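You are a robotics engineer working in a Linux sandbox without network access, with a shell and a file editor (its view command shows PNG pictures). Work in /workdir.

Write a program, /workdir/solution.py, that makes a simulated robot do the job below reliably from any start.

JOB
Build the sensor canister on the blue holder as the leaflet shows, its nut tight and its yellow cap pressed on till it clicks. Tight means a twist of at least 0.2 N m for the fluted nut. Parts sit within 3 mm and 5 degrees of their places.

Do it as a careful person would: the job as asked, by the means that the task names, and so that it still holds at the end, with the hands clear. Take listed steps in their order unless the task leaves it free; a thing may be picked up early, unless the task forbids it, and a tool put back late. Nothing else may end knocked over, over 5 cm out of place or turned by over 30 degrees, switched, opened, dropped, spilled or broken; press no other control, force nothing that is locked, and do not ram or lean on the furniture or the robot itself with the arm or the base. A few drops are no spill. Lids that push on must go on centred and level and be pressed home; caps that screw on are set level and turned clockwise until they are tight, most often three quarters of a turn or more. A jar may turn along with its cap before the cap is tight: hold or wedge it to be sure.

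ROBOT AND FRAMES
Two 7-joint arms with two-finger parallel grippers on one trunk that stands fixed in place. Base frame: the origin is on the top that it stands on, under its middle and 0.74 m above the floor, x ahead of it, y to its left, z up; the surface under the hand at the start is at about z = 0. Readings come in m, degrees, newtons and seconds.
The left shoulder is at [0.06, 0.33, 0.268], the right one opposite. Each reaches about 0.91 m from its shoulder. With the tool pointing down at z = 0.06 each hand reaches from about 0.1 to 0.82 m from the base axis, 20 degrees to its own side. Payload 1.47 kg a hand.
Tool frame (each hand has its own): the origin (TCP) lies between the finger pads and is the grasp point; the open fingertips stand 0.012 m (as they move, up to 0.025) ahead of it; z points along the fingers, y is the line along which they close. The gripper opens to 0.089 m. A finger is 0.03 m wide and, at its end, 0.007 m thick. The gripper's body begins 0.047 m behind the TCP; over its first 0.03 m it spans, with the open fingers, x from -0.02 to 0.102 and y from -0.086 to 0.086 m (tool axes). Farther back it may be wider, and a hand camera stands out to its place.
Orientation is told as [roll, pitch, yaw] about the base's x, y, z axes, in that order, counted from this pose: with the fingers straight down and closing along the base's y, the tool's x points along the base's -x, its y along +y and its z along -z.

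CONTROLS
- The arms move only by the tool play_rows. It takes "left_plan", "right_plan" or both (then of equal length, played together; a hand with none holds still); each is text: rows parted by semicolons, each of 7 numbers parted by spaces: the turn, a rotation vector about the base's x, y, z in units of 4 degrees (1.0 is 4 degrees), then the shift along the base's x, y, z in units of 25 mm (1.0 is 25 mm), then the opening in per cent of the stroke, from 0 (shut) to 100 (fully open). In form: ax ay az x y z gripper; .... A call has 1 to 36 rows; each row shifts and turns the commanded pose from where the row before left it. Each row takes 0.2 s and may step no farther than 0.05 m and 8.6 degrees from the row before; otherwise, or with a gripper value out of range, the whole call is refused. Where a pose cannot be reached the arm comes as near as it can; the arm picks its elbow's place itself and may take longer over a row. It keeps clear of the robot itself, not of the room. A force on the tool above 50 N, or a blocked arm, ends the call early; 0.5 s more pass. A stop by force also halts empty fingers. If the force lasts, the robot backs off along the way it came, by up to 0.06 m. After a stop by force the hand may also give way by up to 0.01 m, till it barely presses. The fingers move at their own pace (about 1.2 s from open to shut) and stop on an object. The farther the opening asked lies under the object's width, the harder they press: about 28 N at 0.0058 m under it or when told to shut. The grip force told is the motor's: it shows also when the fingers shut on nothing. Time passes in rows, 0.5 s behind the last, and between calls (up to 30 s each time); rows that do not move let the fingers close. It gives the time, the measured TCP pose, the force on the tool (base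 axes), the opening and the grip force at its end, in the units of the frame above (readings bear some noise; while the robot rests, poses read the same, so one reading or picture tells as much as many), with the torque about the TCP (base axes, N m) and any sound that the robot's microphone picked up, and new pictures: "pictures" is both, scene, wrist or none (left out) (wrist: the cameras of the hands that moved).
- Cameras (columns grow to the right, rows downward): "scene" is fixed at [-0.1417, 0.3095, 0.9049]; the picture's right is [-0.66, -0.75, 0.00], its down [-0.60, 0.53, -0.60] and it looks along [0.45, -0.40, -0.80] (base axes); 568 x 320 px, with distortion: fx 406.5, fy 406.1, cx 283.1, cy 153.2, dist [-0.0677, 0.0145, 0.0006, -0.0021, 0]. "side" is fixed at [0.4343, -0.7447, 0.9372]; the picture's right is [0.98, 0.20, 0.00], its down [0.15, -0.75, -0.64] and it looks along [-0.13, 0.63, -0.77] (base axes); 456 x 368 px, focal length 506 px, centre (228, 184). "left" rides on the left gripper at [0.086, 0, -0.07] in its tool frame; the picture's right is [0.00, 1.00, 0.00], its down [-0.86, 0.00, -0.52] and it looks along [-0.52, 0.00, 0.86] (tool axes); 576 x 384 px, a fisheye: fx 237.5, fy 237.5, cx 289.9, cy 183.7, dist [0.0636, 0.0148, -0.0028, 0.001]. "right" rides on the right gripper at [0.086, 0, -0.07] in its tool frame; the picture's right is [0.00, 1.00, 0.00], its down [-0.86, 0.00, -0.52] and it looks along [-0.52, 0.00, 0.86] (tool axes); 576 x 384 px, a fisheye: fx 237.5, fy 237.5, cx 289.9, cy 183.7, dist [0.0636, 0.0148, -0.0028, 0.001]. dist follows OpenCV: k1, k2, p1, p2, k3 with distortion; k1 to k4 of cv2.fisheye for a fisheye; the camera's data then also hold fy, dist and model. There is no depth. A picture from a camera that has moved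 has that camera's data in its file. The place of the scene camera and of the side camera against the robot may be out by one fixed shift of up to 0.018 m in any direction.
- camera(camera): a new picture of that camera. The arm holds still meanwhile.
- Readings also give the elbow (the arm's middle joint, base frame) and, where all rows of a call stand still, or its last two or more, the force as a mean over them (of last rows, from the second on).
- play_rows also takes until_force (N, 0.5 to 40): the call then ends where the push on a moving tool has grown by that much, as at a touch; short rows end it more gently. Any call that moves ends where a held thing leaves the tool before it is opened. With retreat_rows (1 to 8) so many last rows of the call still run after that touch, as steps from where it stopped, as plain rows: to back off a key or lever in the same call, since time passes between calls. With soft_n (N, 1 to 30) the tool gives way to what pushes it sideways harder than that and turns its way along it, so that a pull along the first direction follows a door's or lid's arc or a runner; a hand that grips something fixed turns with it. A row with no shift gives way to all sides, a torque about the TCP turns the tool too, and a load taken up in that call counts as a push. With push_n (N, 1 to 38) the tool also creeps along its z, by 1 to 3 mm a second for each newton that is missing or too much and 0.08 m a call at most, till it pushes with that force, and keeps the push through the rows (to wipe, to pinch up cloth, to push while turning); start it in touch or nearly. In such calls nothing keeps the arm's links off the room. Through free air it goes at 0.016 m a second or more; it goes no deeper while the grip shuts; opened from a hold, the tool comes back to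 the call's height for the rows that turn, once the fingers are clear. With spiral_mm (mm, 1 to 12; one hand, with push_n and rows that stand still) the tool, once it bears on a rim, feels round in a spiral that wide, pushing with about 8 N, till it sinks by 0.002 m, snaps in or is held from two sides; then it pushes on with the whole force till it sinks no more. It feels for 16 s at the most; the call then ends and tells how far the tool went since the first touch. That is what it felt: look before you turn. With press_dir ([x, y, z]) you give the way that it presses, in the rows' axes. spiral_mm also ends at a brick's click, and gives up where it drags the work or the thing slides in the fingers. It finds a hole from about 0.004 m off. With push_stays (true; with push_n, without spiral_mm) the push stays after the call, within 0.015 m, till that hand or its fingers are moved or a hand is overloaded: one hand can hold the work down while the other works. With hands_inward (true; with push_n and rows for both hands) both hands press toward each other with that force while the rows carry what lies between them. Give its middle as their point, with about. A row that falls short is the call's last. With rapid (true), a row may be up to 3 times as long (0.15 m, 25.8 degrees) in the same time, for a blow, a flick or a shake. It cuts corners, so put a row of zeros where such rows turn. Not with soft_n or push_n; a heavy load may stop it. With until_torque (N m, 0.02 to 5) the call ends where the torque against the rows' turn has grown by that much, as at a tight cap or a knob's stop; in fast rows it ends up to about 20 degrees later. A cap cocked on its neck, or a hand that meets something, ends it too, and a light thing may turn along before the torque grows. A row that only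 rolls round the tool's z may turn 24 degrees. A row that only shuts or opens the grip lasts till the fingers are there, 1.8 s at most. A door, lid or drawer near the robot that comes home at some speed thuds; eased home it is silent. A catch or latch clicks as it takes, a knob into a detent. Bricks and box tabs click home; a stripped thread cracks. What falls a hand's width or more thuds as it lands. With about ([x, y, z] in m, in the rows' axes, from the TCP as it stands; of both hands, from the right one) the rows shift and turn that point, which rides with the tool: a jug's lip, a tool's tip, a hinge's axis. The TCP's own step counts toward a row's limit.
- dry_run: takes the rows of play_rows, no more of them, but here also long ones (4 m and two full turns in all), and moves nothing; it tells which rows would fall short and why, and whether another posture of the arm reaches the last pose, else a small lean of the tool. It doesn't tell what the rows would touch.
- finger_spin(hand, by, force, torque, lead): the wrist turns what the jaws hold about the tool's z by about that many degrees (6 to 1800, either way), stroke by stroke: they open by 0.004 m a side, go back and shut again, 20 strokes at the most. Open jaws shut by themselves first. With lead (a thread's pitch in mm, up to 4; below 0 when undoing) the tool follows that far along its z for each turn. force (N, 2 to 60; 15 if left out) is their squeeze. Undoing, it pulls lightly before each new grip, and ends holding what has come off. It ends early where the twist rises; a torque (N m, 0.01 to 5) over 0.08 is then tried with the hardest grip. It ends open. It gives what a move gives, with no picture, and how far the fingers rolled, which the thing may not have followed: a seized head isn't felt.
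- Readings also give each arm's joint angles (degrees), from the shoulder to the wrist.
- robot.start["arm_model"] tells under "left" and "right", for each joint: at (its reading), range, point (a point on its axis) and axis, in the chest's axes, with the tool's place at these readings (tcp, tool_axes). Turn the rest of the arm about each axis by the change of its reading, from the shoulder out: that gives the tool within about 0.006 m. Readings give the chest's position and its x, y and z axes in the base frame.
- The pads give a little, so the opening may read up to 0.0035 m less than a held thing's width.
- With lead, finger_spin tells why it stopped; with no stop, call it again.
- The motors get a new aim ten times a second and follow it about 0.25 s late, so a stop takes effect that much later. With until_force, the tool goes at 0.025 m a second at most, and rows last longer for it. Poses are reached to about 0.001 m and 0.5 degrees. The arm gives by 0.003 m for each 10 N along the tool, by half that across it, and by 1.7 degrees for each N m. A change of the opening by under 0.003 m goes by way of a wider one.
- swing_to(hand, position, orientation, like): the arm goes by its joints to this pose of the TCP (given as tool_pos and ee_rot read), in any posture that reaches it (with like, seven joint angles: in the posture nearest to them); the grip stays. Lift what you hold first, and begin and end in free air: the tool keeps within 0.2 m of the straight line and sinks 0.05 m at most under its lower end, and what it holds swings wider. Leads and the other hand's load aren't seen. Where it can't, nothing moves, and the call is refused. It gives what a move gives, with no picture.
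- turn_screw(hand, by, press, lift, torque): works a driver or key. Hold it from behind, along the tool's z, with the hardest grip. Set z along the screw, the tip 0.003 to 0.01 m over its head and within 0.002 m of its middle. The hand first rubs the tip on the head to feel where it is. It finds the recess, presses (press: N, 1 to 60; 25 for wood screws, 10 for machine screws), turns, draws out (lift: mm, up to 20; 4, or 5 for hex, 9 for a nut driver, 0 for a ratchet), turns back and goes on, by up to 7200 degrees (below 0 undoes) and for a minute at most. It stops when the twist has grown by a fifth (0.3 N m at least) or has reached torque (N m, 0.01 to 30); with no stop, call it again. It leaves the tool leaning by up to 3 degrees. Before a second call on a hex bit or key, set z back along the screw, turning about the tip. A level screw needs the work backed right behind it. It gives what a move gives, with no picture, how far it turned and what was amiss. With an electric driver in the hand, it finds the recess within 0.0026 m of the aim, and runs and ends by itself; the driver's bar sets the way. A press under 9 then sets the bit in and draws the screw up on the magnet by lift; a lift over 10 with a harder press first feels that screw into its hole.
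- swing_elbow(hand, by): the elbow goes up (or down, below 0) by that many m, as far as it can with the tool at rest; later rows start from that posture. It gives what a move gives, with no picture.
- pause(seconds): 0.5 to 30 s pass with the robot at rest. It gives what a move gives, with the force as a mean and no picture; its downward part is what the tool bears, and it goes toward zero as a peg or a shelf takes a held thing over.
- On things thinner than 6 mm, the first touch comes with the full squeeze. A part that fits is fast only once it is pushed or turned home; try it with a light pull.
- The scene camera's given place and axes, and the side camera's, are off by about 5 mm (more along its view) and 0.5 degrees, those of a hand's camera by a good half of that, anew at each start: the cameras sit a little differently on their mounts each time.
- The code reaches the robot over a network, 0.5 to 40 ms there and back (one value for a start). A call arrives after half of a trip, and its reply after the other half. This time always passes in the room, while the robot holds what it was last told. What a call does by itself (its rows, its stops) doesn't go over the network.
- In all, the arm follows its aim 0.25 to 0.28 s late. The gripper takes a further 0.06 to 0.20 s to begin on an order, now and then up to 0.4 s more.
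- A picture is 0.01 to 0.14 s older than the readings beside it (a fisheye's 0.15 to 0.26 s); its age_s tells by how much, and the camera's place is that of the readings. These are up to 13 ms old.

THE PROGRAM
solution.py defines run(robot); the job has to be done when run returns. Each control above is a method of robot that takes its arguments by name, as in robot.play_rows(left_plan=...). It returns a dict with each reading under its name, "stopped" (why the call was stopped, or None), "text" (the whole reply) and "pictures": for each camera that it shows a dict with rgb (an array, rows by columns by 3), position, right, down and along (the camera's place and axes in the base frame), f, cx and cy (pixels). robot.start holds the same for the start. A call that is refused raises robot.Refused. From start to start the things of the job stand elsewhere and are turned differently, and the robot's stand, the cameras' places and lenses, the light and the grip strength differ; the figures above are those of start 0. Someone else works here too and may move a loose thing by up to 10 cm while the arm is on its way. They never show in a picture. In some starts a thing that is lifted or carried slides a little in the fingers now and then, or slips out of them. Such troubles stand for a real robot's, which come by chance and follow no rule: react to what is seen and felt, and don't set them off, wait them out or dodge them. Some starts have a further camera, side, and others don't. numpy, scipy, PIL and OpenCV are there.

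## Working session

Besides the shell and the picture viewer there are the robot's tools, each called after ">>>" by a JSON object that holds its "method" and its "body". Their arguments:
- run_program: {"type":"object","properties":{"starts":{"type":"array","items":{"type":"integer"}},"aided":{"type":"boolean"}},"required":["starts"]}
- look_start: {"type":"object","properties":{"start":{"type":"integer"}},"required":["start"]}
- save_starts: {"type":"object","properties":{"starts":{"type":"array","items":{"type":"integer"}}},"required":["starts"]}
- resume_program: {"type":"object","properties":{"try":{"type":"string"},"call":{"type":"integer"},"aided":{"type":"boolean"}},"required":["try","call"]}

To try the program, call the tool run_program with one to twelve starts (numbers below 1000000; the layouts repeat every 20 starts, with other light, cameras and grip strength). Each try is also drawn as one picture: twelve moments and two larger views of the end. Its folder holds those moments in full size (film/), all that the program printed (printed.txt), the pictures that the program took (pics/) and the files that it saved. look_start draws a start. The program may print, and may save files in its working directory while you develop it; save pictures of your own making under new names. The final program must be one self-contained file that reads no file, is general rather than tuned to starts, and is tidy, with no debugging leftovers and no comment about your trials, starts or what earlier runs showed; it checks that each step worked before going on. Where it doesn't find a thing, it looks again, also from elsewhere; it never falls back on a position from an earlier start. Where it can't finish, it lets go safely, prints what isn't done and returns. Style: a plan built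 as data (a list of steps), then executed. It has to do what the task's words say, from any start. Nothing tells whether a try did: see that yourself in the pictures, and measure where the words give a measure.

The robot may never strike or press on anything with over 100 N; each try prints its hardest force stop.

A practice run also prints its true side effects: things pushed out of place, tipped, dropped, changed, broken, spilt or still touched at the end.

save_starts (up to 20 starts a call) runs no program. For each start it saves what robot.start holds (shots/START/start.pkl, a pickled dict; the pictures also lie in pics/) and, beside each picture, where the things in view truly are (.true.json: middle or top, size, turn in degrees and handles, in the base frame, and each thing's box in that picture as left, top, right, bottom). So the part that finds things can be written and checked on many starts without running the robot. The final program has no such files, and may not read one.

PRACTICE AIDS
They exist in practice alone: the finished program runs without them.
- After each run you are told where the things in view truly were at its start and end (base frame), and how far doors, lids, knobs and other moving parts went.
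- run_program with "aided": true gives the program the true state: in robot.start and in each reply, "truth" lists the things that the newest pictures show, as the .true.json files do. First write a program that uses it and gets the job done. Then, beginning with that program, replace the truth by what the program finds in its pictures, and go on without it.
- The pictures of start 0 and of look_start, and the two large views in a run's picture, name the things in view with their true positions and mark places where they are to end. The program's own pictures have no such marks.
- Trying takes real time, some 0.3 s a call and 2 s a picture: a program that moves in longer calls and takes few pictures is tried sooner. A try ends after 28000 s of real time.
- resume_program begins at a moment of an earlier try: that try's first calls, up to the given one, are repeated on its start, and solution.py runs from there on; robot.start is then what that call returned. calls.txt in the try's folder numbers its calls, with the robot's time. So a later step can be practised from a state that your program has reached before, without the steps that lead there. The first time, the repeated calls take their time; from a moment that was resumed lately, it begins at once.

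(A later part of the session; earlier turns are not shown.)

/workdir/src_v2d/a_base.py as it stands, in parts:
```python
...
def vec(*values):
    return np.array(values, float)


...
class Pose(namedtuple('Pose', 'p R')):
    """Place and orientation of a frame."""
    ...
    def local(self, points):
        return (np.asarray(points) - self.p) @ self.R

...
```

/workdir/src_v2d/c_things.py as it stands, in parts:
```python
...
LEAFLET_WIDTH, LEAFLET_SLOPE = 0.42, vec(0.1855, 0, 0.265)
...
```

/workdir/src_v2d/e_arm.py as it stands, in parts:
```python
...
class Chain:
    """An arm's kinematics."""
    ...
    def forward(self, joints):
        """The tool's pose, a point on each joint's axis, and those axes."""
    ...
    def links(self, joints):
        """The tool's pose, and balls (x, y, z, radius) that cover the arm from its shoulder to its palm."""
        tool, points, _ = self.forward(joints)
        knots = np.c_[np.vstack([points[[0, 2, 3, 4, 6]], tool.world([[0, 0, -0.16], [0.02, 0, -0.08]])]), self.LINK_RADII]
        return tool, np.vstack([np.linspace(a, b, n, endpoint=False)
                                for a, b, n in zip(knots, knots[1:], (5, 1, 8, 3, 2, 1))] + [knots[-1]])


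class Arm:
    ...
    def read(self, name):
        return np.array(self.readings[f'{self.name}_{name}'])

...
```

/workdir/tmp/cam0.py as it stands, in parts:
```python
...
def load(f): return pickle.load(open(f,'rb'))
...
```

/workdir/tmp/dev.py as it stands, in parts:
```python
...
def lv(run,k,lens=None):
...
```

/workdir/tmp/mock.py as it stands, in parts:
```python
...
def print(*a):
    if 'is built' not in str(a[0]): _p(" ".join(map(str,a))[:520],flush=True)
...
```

```bash
cd /workdir; cat src/g_scene.py src/e_arm.py
```

```text
# ---------------------------------------------------------------- what is known of the table

ROUND_KINDS = [FOOT, LID, DISC, BATTERY, BOARD, CAP, SPACER, NUT]
CLUTTER_LEVELS = vec(0.006, 0.012, 0.02, 0.03, 0.045, 0.06, 0.08, 0.1, 0.125, 0.15, 0.2, 0.25)


class Part:
    """A part and its last known pose. While it is held, grip is its pose in the tool's frame;
    once it is not where it should be, lost_at tells where to look for it."""

    def __init__(self, kind, pose, racked=False):
        self.kind, self.pose, self.racked = kind, pose, racked
        self.grip, self.lost_at, self.tried = None, None, []

    @property
    def middle(self):
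        return self.pose.world(self.kind.middle)

    @property
    def on_its_head(self):
        return self.kind is not STAVE and self.pose.lean > 130

    def blocks(self):
        return [] if self.grip else [self.pose.world(points) for points in self.kind.blocks()]


class Scene:
    """The fixtures, the loose parts and the parts built in so far."""

    def __init__(self, shoulders):
        self.shoulders = shoulders
        self.forget()

    def forget(self):
        self.holder = self.rack = self.leaflet = None
        self.loose, self.built = [], []
        self.fixtures = self.clutter = np.zeros(MAP_SHAPE, np.float32)

    def set_fixtures(self, holder, rack, views):
        """Notes the holder, the rack with its staves, and the leaflet that the views show behind them."""
        self.holder, self.rack, self.leaflet = holder, rack, self.leaflet or find_leaflet(views, holder)
        self.loose = [part for part in self.loose if not part.racked]
        self.loose += [Part(STAVE, slot, racked=True) for slot in rack_slots(rack)]
        self.fixtures = height_map(self.fixture_blocks())

    def fixture_blocks(self):
        blocks = [self.holder.world(points) for points in HOLDER_BLOCKS]
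        blocks += [self.rack.world(points) for points in RACK_BLOCKS]
        blocks += [drum(0.065, 0, 0.34) + (*shoulder[:2], 0) for shoulder in self.shoulders]
        blocks += [drum(0.08, 0, 0.06), drum(0.06, 0, 0.13), drum(0.025, 0, 1.0) - (0.015, 0, 0)]
        if self.leaflet:
            half, (depth, _, height) = LEAFLET_WIDTH / 2 + 0.004, LEAFLET_SLOPE
            blocks += [self.leaflet.world(block((share * depth - 0.003, -half, 0), (depth, half, share * height + 0.004)))
                       for share in np.linspace(0, 1, 60)]
            wall = self.holder.local(self.leaflet.p)[0] + depth
            blocks.append(self.holder.world(block((wall, -2, 0), (2, 2, 2))))
        return blocks

    def map_clutter(self, views):
        """Maps whatever else the views show on the table."""
        known = np.maximum(self.fixtures, height_map([b for part in self.loose + self.built for b in part.blocks()]))
        unknown = ndimage.distance_transform_edt(known[::2, ::2] == 0) * 2 * MAP_STEP > 0.02
        cells = np.argwhere(unknown)
        points = np.c_[MAP_LOW + cells * 2 * MAP_STEP, np.zeros(len(cells))]
        watched = sum(view.shows(points).astype(int) for view in views) >= 2
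        heights = np.zeros(unknown.shape, np.float32)
        heights[tuple(cells[watched].T)] = clutter_heights(views, points[watched], CLUTTER_LEVELS)
        self.clutter = cv2.resize(cv2.morphologyEx(heights, cv2.MORPH_OPEN, None), MAP_SHAPE[::-1],
                                  interpolation=cv2.INTER_NEAREST)

    def space(self, without=(), clutter=True):
        parts = height_map([b for part in self.loose + self.built if part not in without for b in part.blocks()])
        return Space(np.maximum(np.maximum(self.fixtures, parts), self.clutter * clutter))

    def screened(self, view, part=None):
        """The view without the tall things that may hide a part on the table."""
        blocks = [points for other in self.loose + self.built
                  if other is not part and other.kind.height > 0.05 and other.lost_at is None for points in other.blocks()]
        if self.leaflet:
            corners = grid([0.0], np.linspace(-0.5, 0.5, 5) * LEAFLET_WIDTH, [0.0])[0] + np.outer(np.linspace(0, 1, 4), LEAFLET_SLOPE)
            blocks += [self.leaflet.world(corners[i:i + 2, j:j + 2]) for i in range(4) for j in range(3)]
        return view.without(blocks)

    def supports(self, low, high):
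        """A grid of places between two corners, on the table or on top of a fixture."""
        places = grid(np.arange(low[0], high[0], 0.003), np.arange(low[1], high[1], 0.003), [0.0])[:, :, 0]
        return places + UP * heights_under(self.fixtures, places)[..., None]

    def is_free_for(self, part):
        """Whether the part would be neither inside a fixture nor where another part is."""
        taken = any(flat_distance(part.middle, other.middle) < 0.018 for other in self.loose + self.built if other.lost_at is None)
        return not taken and part.middle[2] > heights_under(self.fixtures, part.middle) - 0.003

    def note_parts(self, candidates, kinds):
        """Takes the likeliest candidates (likeness, part) for loose parts of these kinds. Returns those parts."""
        wanted, noted = list(kinds), []
        for score, part in sorted(candidates, key=lambda candidate: -candidate[0]):
            if score > 0.3 and part.kind in wanted and self.is_free_for(part):
                wanted.remove(part.kind)
                noted.append(part)
                self.loose.append(part)
        return noted

    def strays(self, views, kind, low, high):
        """Parts of this kind that the views show between two corners and that are not known, likeliest first."""
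        views = [self.screened(view) for view in views]
        found = find_staves(views, low, high) if kind is STAVE else find_resting(views, kind, self.supports(low, high))
        parts = [Part(kind, pose) for score, pose in sorted(found, key=lambda candidate: -candidate[0]) if score > 0.25]
        return list(filter(self.is_free_for, parts))


# ---------------------------------------------------------------- the arms

STROKE = 0.089
MAX_ROWS = 36


class Slip(Trouble):
    """A part has left the fingers."""


class Chain:
    """An arm's kinematics."""

    LINK_RADII = vec(0.075, 0.075, 0.075, 0.06, 0.055, 0.045, 0.075)

    def __init__(self, model, chest):
        self.at, self.limits = np.array(model['at']), np.array(model['range'])
        self.points, self.axes = chest.world(model['point']), unit(np.array(model['axis'])) @ chest.R.T
        self.tool = chest @ Pose(vec(*model['tcp']), Rotation.from_matrix(np.transpose(model['tool_axes'])).as_matrix())
        self.shoulder = self.points[0]

    def forward(self, joints):
        """The tool's pose, a point on each joint's axis, and those axes."""
        frame, points, axes = Pose.upright(0, 0), [], []
        for point, axis, angle in zip(self.points, self.axes, joints - self.at):
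            points.append(frame.world(point))
            axes.append(frame.R @ axis)
            rotation = turn(axis * angle)
            frame = frame @ Pose(point - rotation @ point, rotation)
        return frame @ self.tool, np.array(points), np.array(axes)

    def solve(self, pose, near=None):
        """Joint angles for the pose, or None: near the given ones, else well inside their range with the elbow up."""
        upright = vec(bearing(pose.p - self.shoulder) * self.axes[0, 2], 0, 0, 110, 0, 70, 0)
        joints, free = np.array(upright if near is None else near), [0, 1, 3, 4, 5, 6]
        for _ in range(40):
            tool, points, axes = self.forward(joints)
            miss = np.r_[pose.p - tool.p, 0.3 * np.radians(turn_between(tool.R, pose.R))]
            if np.linalg.norm(miss) < 1e-4:
                if near is not None:
                    return joints
                joints[6] = wrap(joints[6])
                inside = (joints > self.limits[:, 0] + 6) & (joints < self.limits[:, 1] - 6)
                return joints if inside.all() and joints[3] > 25 and abs(joints[4]) < 110 else None
            jacobian = np.vstack([np.cross(axes, tool.p - points).T, 0.3 * axes.T])[:, free]
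            step = np.degrees(jacobian.T @ np.linalg.solve(jacobian @ jacobian.T + 1e-4 * np.eye(6), miss))
            joints[free] += step * min(1, 25 / (np.abs(step[:5]).max() + 1e-9))
        return None

    def links(self, joints):
        """The tool's pose, and balls (x, y, z, radius) that cover the arm from its shoulder to its palm."""
        tool, points, _ = self.forward(joints)
        knots = np.c_[np.vstack([points[[0, 2, 3, 4, 6]], tool.world([[0, 0, -0.16], [0.02, 0, -0.08]])]), self.LINK_RADII]
        return tool, np.vstack([np.linspace(a, b, n, endpoint=False)
                                for a, b, n in zip(knots, knots[1:], (5, 1, 8, 3, 2, 1))] + [knots[-1]])


class Arm:
    """One arm with its gripper and camera; the readings and the sounds heard are shared by both arms."""

    def __init__(self, robot, readings, sounds, name):
        self.robot, self.readings, self.sounds, self.name = robot, readings, sounds, name
        chest = Pose(vec(*readings['chest position']), np.transpose(readings['chest axes']))
        self.chain = Chain(readings['arm_model'][name], chest)
        self.lens = Lens(readings['pictures'][name])
        self.aim, self.opening, self.load, self.load_width = self.tool, STROKE, None, 0.0

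    def read(self, name):
        return np.array(self.readings[f'{self.name}_{name}'])

    @property
    def tool(self):
        return Pose(self.read('tool_pos'), Rotation.from_euler('xyz', self.read('ee_rot'), degrees=True).as_matrix() @ FINGERS_DOWN)

    @property
    def gap(self):
        return float(self.read('finger_gap'))

    @property
    def joints(self):
        return self.read('joint angles')

    @property
    def load_pose(self):
        return self.tool @ self.load.grip

    def placing(self, pose, lift=0.0):
        """The tool's pose that puts the held part at this pose, lifted by so much."""
        return pose.shifted(UP * lift) @ self.load.grip.inverse()

    def call(self, control, goal, **arguments):
        """Runs a control that is to end at goal. Returns whether the hand got there."""
        reply = control(**arguments)
        self.readings.update(reply)
        self.sounds += re.findall('heard: (.*)', reply['text'])
        tool = self.tool
        arrived = (not reply['stopped'] and np.linalg.norm(tool.p - goal.p) < 0.006
                   and np.linalg.norm(turn_between(tool.R, goal.R)) < 3)
        self.aim = goal if arrived else tool
        if self.load and (self.gap < self.load_width - 0.003 or 'left the tool' in (reply['stopped'] or '')):
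            part = self.load
            part.lost_at = self.load_pose.world(part.kind.middle)
            self.release()
            raise Slip(f'the {part.kind.name} slipped out of the fingers')
        return arrived

    def play(self, poses, **options):
        """Plays one row to each pose. Returns whether the hand got to the last."""
        for first in range(0, len(poses), MAX_ROWS):
            batch = poses[first:first + MAX_ROWS]
            rows = [[*turn_between(a.R, b.R) / 4, *(b.p - a.p) / 0.025, 100 * min(self.opening / STROKE, 1)]
                    for a, b in zip([self.aim] + batch, batch)]
            plan = ';'.join(' '.join(f'{value:.5f}' for value in row) for row in rows)
            if not self.call(self.robot.play_rows, batch[-1], **{f'{self.name}_plan': plan}, **options):
                return False
        return True

    def way_to(self, goal, step, start=None, eased=False):
        """Poses along the straight way to goal, at most step and 8 degrees apart."""
        start = start or self.aim
        shift, rotation = goal.p - start.p, turn_between(start.R, goal.R)
        count = max(np.linalg.norm(shift) / step, np.linalg.norm(rotation) / 8) * (1.6 if eased else 1)
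        shares = np.linspace(0, 1, int(count) + 2)[1:]
        return [Pose(start.p + s * shift, turn(s * rotation) @ start.R)
                for s in ((1 - np.cos(np.pi * shares)) / 2 if eased else shares)]

    def move(self, goal, step=0.04):
        """Moves straight through free air."""
        if not self.play(self.way_to(goal, step, eased=True)):
            raise Trouble(f'the {self.name} arm was stopped on its way')

    def feel(self, *legs, force=5.5):
        """Moves along legs (pose, step per row) until a touch. Returns whether there was one."""
        poses = []
        for goal, step in legs:
            poses += self.way_to(goal, step, poses[-1] if poses else None)
        return not self.play(poses, until_force=force)

    def bear_down(self, poses, **options):
        """Plays rows while pressing down lightly."""
        self.play(poses, push_n=3, press_dir=[0, 0, -1], **options)
        self.aim = Pose(self.tool.p, self.aim.R)

    def feel_round(self):
        """Feels round in a spiral till the held part sinks into an opening."""
        self.bear_down([self.aim] * 2, spiral_mm=6)

    def swing(self, goal, joints):
        """Goes by the joints to goal, or, where that is refused, the same way in rows."""
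        try:
            arrived = self.call(self.robot.swing_to, goal, hand=self.name, position=goal.p.tolist(),
                                orientation=roll_pitch_yaw(goal.R @ FINGERS_DOWN), like=joints.tolist())
        except self.robot.Refused:
            postures, poses = np.linspace(self.joints, joints, int(np.abs(joints - self.joints).max() / 6) + 2), []
            for pose in [self.chain.forward(posture)[0] for posture in postures[1:-1]] + [goal]:
                poses += self.way_to(pose, 0.04, poses[-1] if poses else None)
            arrived = self.play(poses)
        if not arrived:
            raise Trouble(f'the {self.name} arm was stopped on its way')

    def spin(self, torque, pitch_mm):
        """Turns what is between the fingers clockwise up to this torque. Returns the twist that it reached."""
        self.call(self.robot.finger_spin, self.aim, hand=self.name, by=360, force=20, torque=torque, lead=pitch_mm)
        self.aim, reason = self.tool, self.readings['stopped'] or ''
        told = re.search(r'about ([\d.]+) N m', reason)
        return torque if 'torque asked for' in reason else float(told[1]) if told else 0.0

    def set_fingers(self, opening):
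        self.opening = opening
        self.play([self.aim])

    def shut_on(self, part):
        """Shuts the fingers, and opens them again unless they stop at the part's width. Returns whether they did."""
        opening = self.opening
        self.set_fingers(0)
        if part.kind.width - 0.0035 < self.gap < opening - 0.005:
            return True
        self.set_fingers(opening)
        return False

    def hold(self, part, pose):
        """Notes that the shut fingers hold a part that was at this pose, and have drawn it to their middle."""
        grip = self.tool.inverse() @ pose
        if part.kind is STAVE:
            grip = grip @ Pose.upright(0, 0, 0, wrap(bearing(grip.R[1]) - 90 * (self.gap > 0.014), 180))
        part.grip = grip.shifted(-grip.world(UP * part.kind.pinch) * (0, 1, 0))
        self.load, self.load_width = part, self.gap

    def release(self, room=0.010):
        self.load.grip = self.load = None
        self.set_fingers(self.load_width + room)

    def look(self):
        """A picture of the hand's camera, taken once the arm has come to rest."""
        self.play([self.aim], pictures='wrist')
        return View(self.lens, self.readings['pictures'][self.name]['rgb'], self.tool, self.gap)
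```

```bash
cd /workdir; ls; ls tries 2>/dev/null | tail -12; cat tmp/lg.sh; cat tmp/dev.py | head -60; cat tmp/hooks.py; cat tmp/x_rec.py
```

```text
build.sh
pics
runs
shots
solution.py
src
src_v1
src_v2a
src_v2b
src_v2c
src_v2d
start0
tmp
#!/bin/bash
# lg.sh run from to [width]
awk -v a=$2 -v b=$3 '/^#/{n=substr($1,2)+0} n>=a && n<=b' /workdir/runs/$1/log.txt | sed -E 's/ w[0-9]+//; s/thread_ring\/|bring_over_rod\/|approach\/follow\/|set_stave\///g; s/ Tz [-0-9.]+//; s/; the commanded pose.*//; s/the force on the tool changed by as much as was asked/TOUCH/; s/truth-belief \(tool axes\)/T-B/' | cut -c1-${4:-190}
import sys,glob,pickle,os,time
for _f in sorted(glob.glob('/workdir/src/*.py')): exec(compile(open(_f).read(),_f,'exec'))
np.set_printoptions(precision=2,suppress=True,linewidth=200)
def tool_of(l,h): return Pose(np.array(l[h+'_tool_pos']),Rotation.from_euler('xyz',l[h+'_ee_rot'],degrees=True).as_matrix()@FINGERS_DOWN)
RUNS={int(d.split('start')[-1]):d for d in sorted(glob.glob('/workdir/runs/01[23]_start*'))}
NAMES='R1 L1 L2 R2 R3 RN0 RN1 RN2 LN0 LN1 LN2'.split()
def load_survey(n,mode='tool'):
    s=pickle.load(open(f'/workdir/shots/{n}/start.pkl','rb'))
    lens={h:Lens(s['pictures'][h]) for h in ('left','right')}
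    V={}
    for k in NAMES:
        p,l=pickle.load(open(f'{RUNS[n]}/{k}.pkl','rb')); h='right' if k[0]=='R' else 'left'
        t=tool_of(l,h)
        if mode=='cam': t=Pose(p['position'],Rotation.from_matrix(np.array([p[k] for k in ('right','down','along')]).T).as_matrix())@CAMERA_MOUNT.inverse()
        V[k]=View(lens[h],p['rgb'],t,l[h+'_finger_gap']); V[k].rgb=p['rgb']
    T,H,a=pickle.load(open(f'{RUNS[n]}/truth.pkl','rb'))
    return V,lens,T,Pose.upright(H[0],H[1],0,np.degrees(a))
def show(ims,cols=None,f='/workdir/tmp/v.png'):
    ims=[i if i.dtype==np.uint8 else np.clip(i*255,0,255).astype(np.uint8) for i in ims]
    ims=[i if i.ndim==3 else np.dstack([i]*3) for i in ims]; cols=cols or len(ims)
    H=max(i.shape[0] for i in ims); W=max(i.shape[1] for i in ims)
    ims=[cv2.copyMakeBorder(np.ascontiguousarray(i),0,H-i.shape[0],0,W-i.shape[1],0) for i in ims]
    while len(ims)%cols: ims.append(ims[0]*0)
    cv2.imwrite(f,np.vstack([np.hstack(ims[i:i+cols]) for i in range(0,len(ims),cols)])[...,::-1])
def crop(v,X,pts=None,half=40,scale=4,label='',gamma=1):
    c=v.project(np.array(X,float)).round().astype(int)
    M=np.array([[scale,0,(half-c[0])*scale],[0,scale,(half-c[1])*scale]],float)
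    im=cv2.warpAffine(v.rgb,M,(int(2*half*scale),int(2*half*scale)),flags=cv2.INTER_CUBIC)
    if gamma!=1: im=(255*(im/255.)**(1/gamma)).astype(np.uint8)
    if pts is not None:
        if isinstance(pts,Edges): pts=pts.points[pts.weights>0]
        for u in (v.project(pts)-c+half)*scale: cv2.circle(im,(int(round(u[0])),int(round(u[1]))),1 if scale>5 else 0,(255,0,255),-1)
    cv2.putText(im,label,(3,12),0,0.4,(255,255,0)); return im
KINDS={'canister foot':FOOT,'ballast disc':DISC,'nylon spacer':SPACER,'ring battery':BATTERY,'logger board':BOARD,'canister lid':LID,'fluted nut':NUT,'marker cap':CAP}
def load_cal(n,f='cal0'):
    V,lens,T,H=load_survey(n); C=pickle.load(open(f'/workdir/tmp/{f}.pkl','rb'))[n]
    for h in lens: lens[h].correct(C[h])
    return V,lens,T,H
def marks(T,H,foot=False):
    return [(holder_edges,H)]+[(KINDS[t['name']].edges,Pose.upright(*t['centre'][:2])) for t in T if t['name'] in KINDS and (foot or 'foot' not in t['name'])]
X4={'left':[3.01,-2.16,1.22,-0.39,0.24,0.06],'right':[-2.38,-1.38,5.94,0.17,0.21,0.07]}
def load_view(f,h,lens=None,err=None):
    p,l=pickle.load(open(f,'rb'))
    if lens is None: lens=Lens(p); lens.correct(X4[h] if err is None else err)
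    v=View(lens,p['rgb'],tool_of(l,h),l[h+'_finger_gap']); v.rgb=p['rgb']; v.l=l; return v
FAR=NAMES[:5]
KN={k.name:k for k in ROUND_KINDS+[STAVE]}
def lv(run,k,lens=None):
    d=pickle.load(open(glob.glob(f'/workdir/runs/{run}/v{k:03d}.pkl')[0],'rb')); rgb=cv2.imdecode(d['rgb'],1)
    if lens is None: lens=Lens(d['lens']); lens.correct(d['error'])
    v=View(lens,rgb,Pose(*d['tool']),d['gap']); v.rgb=rgb; v.d=d; v.T=d['truth']
    v.built=[Part(KN[k],Pose(*p[:2])) for k,p in d['built']]; v.loose=[Part(KN[k],Pose(*p[:2])) for k,p in d['loose']]
    v.holder=d['holder'] and Pose(*d['holder']); v.rack=d['rack'] and Pose(*d['rack'])
    v.kind,v.grip=(KN[d['load'][0]],Pose(*d['load'][1])) if d['load'] else (None,None)
    v.held=v.grip and v.tool@v.grip
    return v
def idx(run,where='',step=''):
    out=[]
    for l in open(f'/workdir/runs/{run}/log.txt'):
        if l.startswith('=='): st=l


# ---- dev hooks
import sys as _sys, pickle as _pk, time as _tm
_LOG = open('log.txt', 'w', buffering=1); _T0 = _tm.time(); _N = [0]; _JOB = []; _STEP = ['']
def _log(*a): print(*a, file=_LOG)
def _where():
    f = _sys._getframe(2); names = []
    while f and f.f_code.co_name != 'run':
        if f.f_code.co_name not in ('play', 'call', '_look', 'look', '_step', '_w', '_take', '_carry', 'carry_out', '_round', '__exit__', 'building_in', 'follow', 'fetch', 'thread_on', 'set_stave'): names.append(f.f_code.co_name)
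        f = f.f_back
    return '/'.join(names[::-1])
def _r(v, k=1000, n=1): return ' '.join('%.*f' % (n, x * k) for x in np.ravel(v))
_call0 = Arm.call
def _call(self, control, goal, **kw):
    try: return _call0(self, control, goal, **kw)
    except self.robot.Refused as e: _log('REFUSED', _where(), e); raise
    finally:
        R = self.readings; t = self.tool; _N[0] += 1
        extra = [x for x in R['text'].split('\n') if x and not x.startswith(('left_', 'right_', 'chest', 't:', 'left joints', 'right joints', 'truth'))]
        _log(f"#{_N[0]} t{R['t']:.1f} w{_tm.time() - _T0:.0f} {self.name[0]} {_where()} p {_r(t.p)} err {_r(t.p - goal.p)} | {_r(turn_between(goal.R, t.R), 1)} F {_r(self.read('force'), 1)} Tz {self.read('torque')[2]:.2f} gap {self.gap * 1000:.1f} J {_r(self.joints, 1, 0)}", *[x[:260] for x in extra])
Arm.call = _call
_look0 = Arm.look
def _look(self):
    v = _look0(self); R = self.readings; job = _JOB[0]; sc = job.scene
    P = lambda p: p and (p.p, p.R)
    d = dict(rgb=cv2.imencode('.png', R['pictures'][self.name]['rgb'])[1], hand=self.name, tool=P(v.tool), gap=v.gap, error=self.lens.error, truth=R.get('truth'), where=_where(), step=_STEP[0],
             lens={k: R['pictures'][self.name][k] for k in ('f', 'fy', 'cx', 'cy', 'dist')}, load=self.load and (self.load.kind.name, P(self.load.grip)),
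             holder=P(sc.holder), rack=P(sc.rack), leaflet=P(sc.leaflet), loose=[(p.kind.name, P(p.pose)) for p in sc.loose], built=[(p.kind.name, P(p.pose)) for p in sc.built], lost=[p.lost_at for p in sc.loose], held=[p.grip is not None for p in sc.loose])
    _pk.dump(d, open('v%03d.pkl' % _N[0], 'wb'))
    if self.load and R.get('truth'):
        mid = (v.tool @ self.load.grip).world(UP * {'foot': 0.0785, 'stave': 0.05}.get(self.load.kind.name, getattr(self.load.kind, 'height', 0) / 2))
        t = min(R['truth'], key=lambda t: np.linalg.norm(mid - t['centre']))
        _log('   held', t['name'], 'truth-belief (tool axes)', _r((t['centre'] - mid) @ v.tool.R), 'tilt', t.get('tilt'), 'yaw', t.get('yaw'), round((v.tool @ self.load.grip).yaw, 1))
    return v
Arm.look = _look
_init0 = Job.__init__
def _init(self, robot): _init0(self, robot); _JOB.append(self)
Job.__init__ = _init
def _wrap(step):
    def _step(job, *a):
        _STEP[0] = step.title; _log('==', step.title, 'cpu %.0f' % _tm.process_time())
        try: return step.action(job, *a)
        except BaseException as e: _log('!!', repr(e)); raise
        finally:
            if step.action is Job.survey:
                sc = job.scene; np.savez_compressed('maps.npz', clutter=sc.clutter, fixtures=sc.fixtures)
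                _log('   mounts', *[_r(a.lens.error, 1, 2) + ' |' for a in job.arms], 'holder', sc.holder and (_r(sc.holder.p), round(sc.holder.yaw, 2)), [(p.kind.name, _r(p.pose.p[:2])) for p in sc.loose])
    return step._replace(action=_step)
PLAN[:] = [_wrap(s) for s in PLAN]
def _trace(name):
    f = globals()[name]
    def _w(*a, **k):
        r = f(*a, **k)
        if True: _log('   ', name, _where(), np.round(r, 2) if not isinstance(r, Pose) else (_r(r.p), round(r.yaw, 1)))
        return r
    globals()[name] = _w
for _n in ('presence',): _trace(_n)
_strays0 = Scene.strays
def _strays(self, views, kind, low, high):
    t0 = _tm.process_time(); out = _strays0(self, views, kind, low, high); T = _JOB[0].arms[0].readings.get('truth') or []
    _log('   STRAYS', kind.name, 'reach %.0f' % (500 * (high - low).max()), 'cpu %.0f' % (_tm.process_time() - t0), len(out))
    for p in out[:2]:
        c = p.pose.world(UP * kind.height / 2); V = [self.screened(v) for v in best_views(views, c, 4)]
        _log('   FOUND', kind.name, 'racked' * p.racked, 's %.2f' % likeness(V, kind, p.pose), _r(c), 'lean %.1f' % p.pose.lean, 'x', _r(p.pose.R[:, 0], 1, 2), 'z', _r(p.pose.R[:, 2], 1, 2), T and [(t['name'], _r(t['centre'] - c), t['tilt'], t['yaw']) for t in [min(T, key=lambda t: np.linalg.norm(c - t['centre']))]])
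    return out
Scene.strays = _strays
_take0 = Job.take
def _take(self, part, grasp):
    _log('   GRASP', part.kind.name, grasp.arm.name, 'tilt %.0f' % np.degrees(np.arcsin(grasp.tool.R[2, 0])), 'open %.0f' % (grasp.opening * 1000), 'at', _r(part.middle), 'lean %.0f' % part.pose.lean)
    return _take0(self, part, grasp)
Job.take = _take
_fhs0 = fit_held_stave
def fit_held_stave(view, pose):
    out = _fhs0(view, pose); _log('   stave fit', _r(pose.local(out.p), n=2)); return out
_carry0 = Job.carry_out
def _carry(self, step):
    ok = _carry0(self, step)
    if not ok or step is PLAN[-1]: print('sim %.0f' % self.arms[0].readings['t'], 'spirals', _N[1:])
    return ok
Job.carry_out = _carry
_round0 = Arm.feel_round
def _round(self): _N.append(self.load.kind.name[-4:]); _round0(self)
Arm.feel_round = _round

_RNG = np.random.default_rng(int(_tm.time() * 1000) % 100000); _LEFT = [5]; _FORCE = [1]
def _let_fall(job, arm):
    _log('   DROP', arm.load.kind.name); g = 100 * (arm.load_width + 0.012) / STROKE
    job.robot.play_rows(**{arm.name + '_plan': ';'.join('0 0 0 0 0 0 %.3f' % g for _ in range(4))}); arm.play([arm.aim])
_fs0 = Job.fetch_stave
def _fs(self, seats):
    arm, seat = _fs0(self, seats)
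    if len(seats) == 1 and _LEFT[0]:
        _LEFT[0] -= 1; arm.load.tried = []
        self.pilot.approach(arm, arm.placing(seat, 0.11)); v = arm.look(); fit_held_stave(v, arm.load_pose)
        slots = rack_slots(self.scene.rack)
        for k in _RNG.permutation(6):
            for yaw in (0, 180, 90, 270):
                tool = arm.placing(slots[k] @ Pose.upright(0, 0, 0, yaw), _RNG.uniform(0.09, 0.13))
                if self.pilot.posture(arm, tool, self.scene.space()) is not None:
                    self.pilot.reach(arm, tool); _let_fall(self, arm)
    return arm, seat
Job.fetch_stave = _fs
_grasp0 = Pilot.grasp
def _grasp(self, part):
    if part.kind is STAVE and _FORCE[0] and part.middle[2] < 0.006: _FORCE[0] -= 1; return None
    return _grasp0(self, part)
Pilot.grasp = _grasp
_drag0 = Pilot.drag
def _drag(self, part):
    a, s, e = _drag0(self, part); _log('   DRAG from', _r(part.middle), 'to', _r(part.middle + e.p - s.p)); return a, s, e
Pilot.drag = _drag
_me0 = Pilot.meeting
def _me(self, giver, hands):
    pose, hand = _me0(self, giver, hands); _log('   PALMS %.0f' % (1000 * np.linalg.norm(giver.placing(pose).backed(.1).p - (pose @ hand).backed(.1).p))); return pose, hand
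Pilot.meeting = _me
ATTEMPTS = 16
PLAN[2:] = PLAN[7:13] + [PLAN[-1]]
```

```bash
cd /workdir; ls runs | grep ^026; ls runs/026_start5 | head -20; grep -n -B7 -A2 "leant" runs/026_start5/log.txt | cut -c1-420 | head -40; grep "mounts" runs/026_start5/log.txt | cut -c1-200; grep -n -B1 "leant" runs/026_start12/log.txt | cut -c1-420;  grep "mounts" runs/026_start12/log.txt | cut -c1-200
```

```text
026_start10
026_start12
026_start13
026_start15
026_start18
026_start2
026_start5
026_start8
calls.txt
film
film.png
log.txt
maps.npz
pics
printed.txt
solution.py
v002.pkl
v004.pkl
v006.pkl
v008.pkl
v010.pkl
v012.pkl
v014.pkl
v016.pkl
v019.pkl
v021.pkl
v025.pkl
v032.pkl
216-#167 t346.6 w535 l _fs/fetch_stave/hand_over/move p 318.1 118.1 393.5 err -1.5 -1.2 -0.6 | 0.1 0.2 -0.2 F 1.0 -0.8 -0.3 Tz 0.01 gap 29.6 J -18 -59 13 151 70 85 -49
217-#168 t350.2 w538 l _fs/fetch_stave/hand_over/feel p 325.7 95.3 379.0 err -0.7 0.7 0.5 | 0.1 0.1 -0.1 F 0.8 0.2 -0.3 Tz 0.02 gap 29.6 J -16 -58 18 152 75 81 -49
218-#169 t351.5 w540 l _fs/fetch_stave/hand_over/shut_on/set_fingers p 326.0 95.5 378.7 err -0.4 0.9 0.2 | -0.0 0.3 0.2 F 1.6 1.0 -1.3 Tz 0.18 gap 7.3 J -16 -58 18 152 75 81 -49
219-#170 t353.1 w543 r _fs/fetch_stave/hand_over/release/set_fingers p 366.3 -1.4 375.5 err -1.3 -0.8 0.8 | 0.1 -0.2 0.2 F 0.4 -0.1 -0.9 Tz 0.01 gap 31.1 J 43 -38 3 154 -14 8 118
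220-#171 t354.6 w546 r _fs/fetch_stave/hand_over/move p 293.1 -66.3 439.0 err 0.3 -0.1 -2.7 | 0.1 -0.2 0.2 F -0.5 0.3 -0.2 Tz -0.02 gap 31.1 J 49 -64 2 155 -12 33 116
221-#172 t356.2 w549 l _fs/fetch_stave/hand_over/move p 299.3 193.0 444.3 err -0.2 -0.5 3.4 | 0.1 0.1 -0.1 F -1.0 -0.1 -0.6 Tz 0.04 gap 7.3 J -20 -57 -1 143 58 96 -48
222-#173 t359.8 w556 r _fs/approach/make_way/swing p 194.3 -563.9 299.8 err -0.7 0.0 -0.2 | 0.1 -0.3 0.0 F -0.1 0.4 0.4 Tz -0.02 gap 31.1 J -58 -42 -1 140 -1 81 1
223:#174 t361.5 w559 l _fs/approach/swing p 335.1 176.1 442.9 err -96.8 408.8 112.9 | -52.7 59.4 101.4 F -0.2 0.5 -0.4 Tz 0.01 gap 6.4 J -0 -30 -3 120 42 101 -55 the left wrist leant on something, up to 172 N hardest press of base, trunk or arm so far: 49 N stops so far: 1 stopped (left hand): the arm was blocked; the commanded pose is now the measured one
224-!! Trouble('the left arm was stopped on its way')
225:#175 t363.8 w564 l free_hands/put_down/reach/approach/swing p 334.8 176.5 441.4 err -63.1 180.2 221.4 | -63.9 31.6 63.4 F 0.0 0.2 -0.9 Tz 0.00 gap 6.4 J -0 -30 -3 119 41 101 -55 the left wrist leant on something, up to 22 N hardest press of base, trunk or arm so far: 49 N stops so far: 2 stopped (left hand): the arm was blocked; the commanded pose is now the measured one
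226:#176 t365.8 w569 l free_hands/put_down/reach/approach/swing p 336.2 176.2 438.7 err -61.7 179.9 218.7 | -63.3 31.4 63.0 F -1.3 -0.1 0.0 Tz 0.00 gap 6.4 J 0 -30 -2 119 41 101 -55 the left wrist leant on something, up to 27 N hardest press of base, trunk or arm so far: 49 N stops so far: 3 stopped (left hand): the arm was blocked; the commanded pose is now the measured one
227:#177 t368.1 w575 l free_hands/put_down/reach/approach/swing p 339.2 176.9 433.6 err -58.7 180.6 213.6 | -62.3 30.7 62.0 F 0.4 0.9 -0.3 Tz 0.02 gap 6.4 J 1 -29 -2 119 39 100 -56 the left wrist leant on something, up to 38 N hardest press of base, trunk or arm so far: 49 N stops so far: 4 stopped (left hand): the arm was blocked; the commanded pose is now the measured one
228-#178 t371.5 w582 l free_hands/put_down/reach/approach/swing p 397.6 -3.8 220.1 err -0.3 -0.1 0.1 | -0.0 0.0 -0.2 F -0.7 1.0 0.1 Tz -0.02 gap 6.4 J 55 11 2 106 -28 79 -53 hardest press of base, trunk or arm so far: 49 N stops so far: 4
229-#179 t372.9 w585 l free_hands/put_down/reach/move p 398.7 -2.9 128.3 err 0.8 0.8 -2.9 | 0.0 0.1 -0.1 F -0.4 0.0 -0.1 Tz 0.01 gap 6.4 J 54 18 3 113 -30 67 -48 hardest press of base, trunk or arm so far: 49 N stops so far: 4
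   mounts -2.28 3.12 1.66 -0.06 -0.02 0.13 | 2.71 3.43 3.33 -0.10 -0.05 -0.08 | holder ('429.3 -207.3 0.0', np.float64(45.03)) [('nut', '404.7 -297.1'), ('ballast disc', '285.4 -325.2'), ('spacer', '2
220-#171 t350.4 w555 r _fs/approach/make_way/swing p 194.4 -563.9 299.7 err -0.8 0.1 -0.3 | 0.2 -0.1 -0.1 F 0.0 -0.5 -0.1 Tz 0.00 gap 31.2 J -58 -42 -1 140 -1 82 1
221:#172 t352.0 w559 l _fs/approach/swing p 334.4 176.5 447.9 err -97.1 409.4 117.9 | -51.9 60.8 108.9 F 0.7 -0.1 -0.1 Tz 0.02 gap 6.8 J 0 -31 -3 119 42 101 -48 the left wrist leant on something, up to 155 N stops so far: 1 stopped (left hand): the arm was blocked; the commanded pose is now the measured one
222-!! Trouble('the left arm was stopped on its way')
223:#173 t355.0 w564 l free_hands/put_down/reach/approach/swing p 360.8 -4.4 219.9 err 0.9 0.1 -0.1 | -0.1 0.2 0.1 F -0.2 -0.4 -0.2 Tz 0.03 gap 6.8 J 55 17 2 97 -16 92 -30 the left wrist leant on something, up to 15 N stops so far: 1
   mounts 1.58 -0.28 2.63 0.09 -0.18 -0.22 | 0.08 0.08 1.83 -0.01 -0.04 -0.07 | holder ('429.4 -207.2 0.0', np.float64(44.93)) [('nut', '521.3 -354.2'), ('battery', '518.3 -136.4'), ('spacer', '271.1 
```

```bash
cd /workdir; cat > tmp/a1.py <<'E'
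exec(open('/workdir/tmp/dev.py').read())
s=pickle.load(open('shots/5/start.pkl','rb'))
chest=Pose(vec(*s['chest position']),np.transpose(s['chest axes']))
ch=Chain(s['arm_model']['left'],chest)
v=lv('026_start5',32)
L=Pose(*v.d['leaflet']); H=v.holder
print('leaflet',L.p,L.yaw,'wall at',H.local(L.p)[0]+LEAFLET_SLOPE[0], LEAFLET_SLOPE, LEAFLET_WIDTH)
for J in ([-20,-57,-1,143,58,96,-48],[0,-30,-3,120,42,101,-55]):
    t,p,a=ch.forward(np.array(J,float)); print(J); print(p*1000); print('holder frame',H.local(p)*1000); print('tool',t.p*1000, t.R)
    print(H.local(ch.links(np.array(J,float))[1][:,:3])[:,0]*1000)
E
python tmp/a1.py; cat shots/5/pics/000_scene.true.json | python -c "
import json,sys
d=json.load(sys.stdin)
for t in (d if isinstance(d,list) else d['things']): print({k:t[k] for k in t if k not in('box',)})" | cut -c1-220 | grep -v stave
```

```text
leaflet [ 0.56 -0.08  0.  ] 45.22990955953776 wall at 0.3703946850101226 [0.19 0.   0.27] 0.42
[-20, -57, -1, 143, 58, 96, -48]
[[  59.83  329.91  268.1 ]
 [  59.83  329.91  268.1 ]
 [-171.04  245.83  427.72]
 [-144.59  256.48  471.75]
 [ 169.77  375.89  572.87]
 [ 169.77  375.89  572.87]
 [ 265.86  316.56  523.55]]
holder frame [[ 118.87  641.03  268.1 ]
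 [ 118.87  641.03  268.1 ]
 [-103.79  744.93  427.72]
 [ -77.56  733.74  471.75]
 [ 229.1   595.75  572.87]
 [ 229.1   595.75  572.87]
 [ 255.04  485.84  523.55]]
tool [301.15 193.61 445.59] [[ 0.74 -0.63  0.24]
 [-0.2  -0.54 -0.82]
 [ 0.64  0.56 -0.52]]
[ 118.87   74.34   29.81  -14.73  -59.26 -103.79  -77.56  -39.23   -0.9    37.44   75.77  114.1   152.43  190.77  229.1   237.75  246.4   255.04  257.15  259.25  233.79]
[0, -30, -3, 120, 42, 101, -55]
[[ 59.83 329.91 268.1 ]
 [ 59.83 329.91 268.1 ]
 [-86.63 329.88 521.88]
 [-41.3  332.67 548.13]
 [300.8  350.25 625.35]
 [300.8  350.25 625.35]
 [360.23 277.34 545.74]]
holder frame [[118.87 641.03 268.1 ]
 [118.87 641.03 268.1 ]
 [ 15.33 744.62 521.88]
 [ 49.34 714.53 548.13]
 [303.57 484.94 625.35]
 [303.57 484.94 625.35]
 [294.   391.37 545.74]]
tool [336.22 174.91 439.11] [[ 0.59 -0.79 -0.16]
 [-0.64 -0.34 -0.68]
 [ 0.48  0.51 -0.71]]
[118.87  98.16  77.46  56.75  36.04  15.33  49.34  81.12 112.9  144.68 176.46 208.24 240.02 271.79 303.57 300.38 297.19 294.   297.04 300.08 251.61]
{'name': 'canister foot', 'centre': [0.11, -0.201, 0.079], 'size': [0.066, 0.066, 0.157], 'yaw': 115.0, 'tilt': 0, 'foot_top_z': [0.0, 0.157]}
{'name': 'ballast disc', 'centre': [0.192, -0.015, 0.006], 'size': [0.036, 0.036, 0.012], 'yaw': -54.0, 'tilt': 0, 'foot_top_z': [0.0, 0.012]}
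{'name': 'ballast disc', 'centre': [0.285, -0.325, 0.006], 'size': [0.036, 0.036, 0.012], 'yaw': 136.0, 'tilt': 0, 'foot_top_z': [0.0, 0.012]}
{'name': 'nylon spacer', 'centre': [0.247, 0.104, 0.005], 'size': [0.024, 0.024, 0.01], 'yaw': -107.0, 'tilt': 0, 'foot_top_z': [0.0, 0.01]}
{'name': 'ring battery', 'centre': [0.484, -0.315, 0.007], 'size': [0.036, 0.036, 0.014], 'yaw': 90.0, 'tilt': 0, 'foot_top_z': [0.0, 0.014]}
{'name': 'logger board', 'centre': [0.275, -0.042, 0.006], 'size': [0.038, 0.038, 0.012], 'yaw': -5.0, 'tilt': 0, 'foot_top_z': [0.0, 0.012]}
{'name': 'canister lid', 'centre': [0.493, -0.585, 0.012], 'size': [0.066, 0.066, 0.023], 'yaw': -96.0, 'tilt': 0, 'foot_top_z': [0.0, 0.023]}
{'name': 'fluted nut', 'centre': [0.405, -0.297, 0.008], 'size': [0.026, 0.026, 0.016], 'yaw': -58.0, 'tilt': 0, 'foot_top_z': [0.0, 0.016]}
{'name': 'marker cap', 'centre': [0.506, -0.206, 0.008], 'size': [0.018, 0.018, 0.016], 'yaw': -74.0, 'tilt': 0, 'foot_top_z': [0.0, 0.016]}
{'name': 'leaflet', 'centre': [0.626, -0.01, 0.133], 'size': [0.42, 0.193, 0.265], 'yaw': -45.0, 'tilt': 0, 'foot_top_z': [0.0, 0.265]}
```

View /workdir/shots/5/pics/000_scene.png

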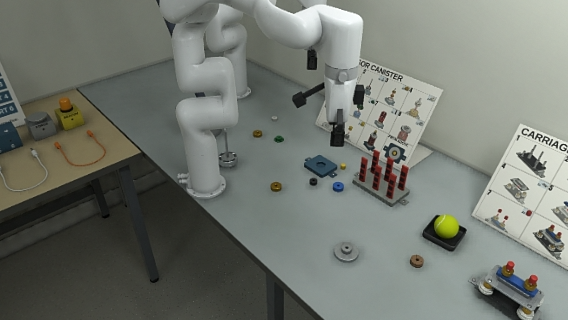

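```bash
cd /workdir; grep -l "leant" runs/*/log.txt; grep -h -o "hardest press of base, trunk or arm so far: [0-9]* N" runs/*/log.txt | sort | uniq -c; grep -n -B4 -A4 "would meet" runs/026_start13/log.txt | cut -c1-380 | head -30; cat tmp/mock.py
```

```text
runs/026_start12/log.txt
runs/026_start5/log.txt
     28 hardest press of base, trunk or arm so far: 49 N
119-#95 t223.0 w347 l _fs/fetch_stave/take/shut_on/set_fingers p 291.7 -246.0 118.8 err -0.0 -0.3 -0.4 | 0.0 0.1 -0.2 F -0.2 -0.1 -0.1 Tz 0.01 gap 6.9 J 63 23 5 115 35 16 125
120-#96 t224.7 w350 l approach/move p 292.0 -245.7 221.9 err 0.3 0.0 1.9 | 0.1 0.1 -0.2 F -0.4 0.1 -0.5 Tz 0.00 gap 6.9 J 66 13 -1 112 25 30 137
121-REFUSED approach/swing it found no way there; nothing moved
122-#97 t224.7 w351 l approach/swing p 292.0 -245.7 221.9 err 53.3 -122.1 -20.9 | 0.1 0.1 -60.8 F -0.4 0.1 -0.5 Tz 0.00 gap 6.9 J 66 13 -1 112 25 30 137
123:#98 t231.3 w361 l approach/swing p 241.2 -159.0 233.9 err 2.2 -19.2 -3.4 | -15.7 17.6 42.2 F -0.5 0.6 0.0 Tz 0.02 gap 6.9 J 60 -3 12 127 -15 37 -37 left hand out of reach, approached as far as the arm can: row 30 (row 30: the arm would meet the other arm; short by 0.002 m and 5.0 degrees)
124-!! Trouble('the left arm was stopped on its way')
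125-#99 t234.7 w367 r free_hands/put_down/reach/approach/make_way/swing p 294.0 -465.1 300.1 err 0.2 0.0 0.1 | -0.2 0.0 -0.1 F -0.4 0.2 0.6 Tz -0.01 gap 88.6 J -30 -42 0 140 0 81 -0
126-#100 t236.0 w369 l free_hands/put_down/reach/approach/move p 243.1 -158.9 327.1 err 1.9 0.1 -2.9 | -0.0 0.1 0.1 F 0.5 -1.0 -0.2 Tz 0.02 gap 6.9 J 60 -7 12 116 -10 51 -43
127-#101 t237.6 w372 l free_hands/put_down/reach/approach/swing p 199.9 76.5 220.2 err -0.0 0.4 0.2 | 0.2 -0.2 0.1 F -0.5 -0.4 -0.6 Tz -0.03 gap 6.9 J 68 -10 1 129 -10 90 -18
exec(open('/workdir/tmp/dev.py').read())
SC=pickle.load(open('/workdir/tmp/scenes.pkl','rb'))
class Fake:
    class Refused(Exception): pass
    def __init__(s,n):
        s.start=pickle.load(open(f'/workdir/shots/{n}/start.pkl','rb')); s.t=0; s.log=[]; s.width=None
    def put(s,h,pose,q):
        return {h+'_tool_pos':pose.p,h+'_ee_rot':Rotation.from_matrix(pose.R@FINGERS_DOWN).as_euler('xyz',degrees=True),h+'_joint angles':q,'stopped':None,'text':''}
    def arm(s,h): return [a for a in s.job.arms if a.name==h][0]
    def swing_to(s,hand,position,orientation,like):
        a=s.arm(hand); s.t+=1.5+np.abs(a.joints-like).max()/70
        if s.job.pilot.active is not a: s.log.append('~'+hand[0])
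        return s.put(hand,Pose(np.array(position),Rotation.from_euler('xyz',orientation,degrees=True).as_matrix()@FINGERS_DOWN),np.array(like))
    def finger_spin(s,hand,**k): s.t+=30; return {'stopped':'the twist at the wrist rose to the torque asked for','text':''}
    def play_rows(s,left_plan=None,right_plan=None,**k):
        h='left' if left_plan else 'right'; a=s.arm(h); p=a.aim; q=a.joints
        rows=np.array([r.split() for r in (left_plan or right_plan).split(';')],float); s.t+=0.5+0.2*len(rows)
        for r in rows:
            assert np.linalg.norm(r[3:6])<=2 and np.linalg.norm(r[:3])<=(6 if not r[3:6].any() else 2.15),r
            p=Pose(p.p+r[3:6]*0.025,turn(r[:3]*4)@p.R); q=a.chain.solve(p,q)
            assert q is not None and (np.abs(q[6])<175),(p,q)
        out=s.put(h,p,q); g=rows[-1,6]/100*STROKE
        if g==0: g=a.load_width if a.load else s.width
        if k.get("until_force")==4: out["stopped"]="touch"
        out[h+'_finger_gap']=g
        if 'until_torque' in k and s.t%7<1.5: out['stopped']='torque'
        if k.get('until_force',0)>10: out['text']='heard: snap'
        return out
def survey(job):
    d=SC[job.robot.n]; sc=job.scene
    job.look_round()
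    sc.holder,sc.rack,sc.leaflet=(Pose(*d[k]) for k in ('holder','rack','leaflet')); sc.loose=[Part(KN[k],Pose(*p),k=='stave') for k,p in d['loose']]
    sc.fixtures=height_map(sc.fixture_blocks()); sc.clutter=d['clutter'].astype(np.float32)
    for arm in job.arms[::-1]:
        for swivel in (75,-75): job.pilot.approach(arm,camera_over(arm,sc.holder.p+UP*0.3,0,swivel))
    job.robot.log.clear()
PLAN[0]=PLAN[0]._replace(action=survey)
class FV:
    def __init__(s,a): s.tool=a.tool
Arm.look=lambda a:(a.play([a.aim]),FV(a))[1]
Job.sight=lambda *a:True
best_pose=lambda v,m,p,*a:p
presence=lambda *a:1
fit_held_stave=lambda v,p:p
_take=Job.take
def take(job,part,grasp):
    tilt=np.degrees(np.arcsin(grasp.tool.R[2,0])); lying=part.pose.lean>12
    job.robot.width=pinches(part)[0] if lying else part.kind.width
    job.robot.log.append(f"{grasp.arm.name[0].upper()}{part.kind.name.split()[-1][:3]}"+'_'*int(lying)+(f"{tilt:+.0f}" if abs(tilt)>1 and (lying or part.kind is not STAVE) else '')+{14:'',12:"'",8:'!'}.get(round((grasp.opening-(job.robot.width if part.kind is not STAVE or lying else 0.022))*1000),'F')); return _take(job,part,grasp)
Job.take=take
_ho=Job.hand_over
def ho(job,giver,hands):
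    job.robot.width=giver.load.kind.width; job.robot.log.append('<'); a=_ho(job,giver,hands); job.robot.log.append('>'); return a
Job.hand_over=ho
_me=Pilot.meeting
def me(P,giver,hands):
    pose,hand=_me(P,giver,hands); g=giver.placing(pose); t=pose@hand
    giver.robot.log.append('%.0f'%(1000*np.linalg.norm(g.backed(.1).p-t.backed(.1).p))); return pose,hand
Pilot.meeting=me
_fo=Pilot.follow
_i=Job.__init__
def init(job,robot): _i(job,robot); robot.job=job
Job.__init__=init
if os.environ.get('M2'): exec(open(os.environ['M2']).read())
import warnings; warnings.simplefilter("ignore"); _p=print
def print(*a):
    if 'is built' not in str(a[0]): _p(" ".join(map(str,a))[:520],flush=True)
for n in map(int,sys.argv[1:]) if len(sys.argv)>1 else range(20):
    r=Fake(n); r.n=n; t0=time.time(); run(r); print(n,'sim %.0f cpu %.1f'%(r.t,time.time()-t0),' '.join(r.log))
```

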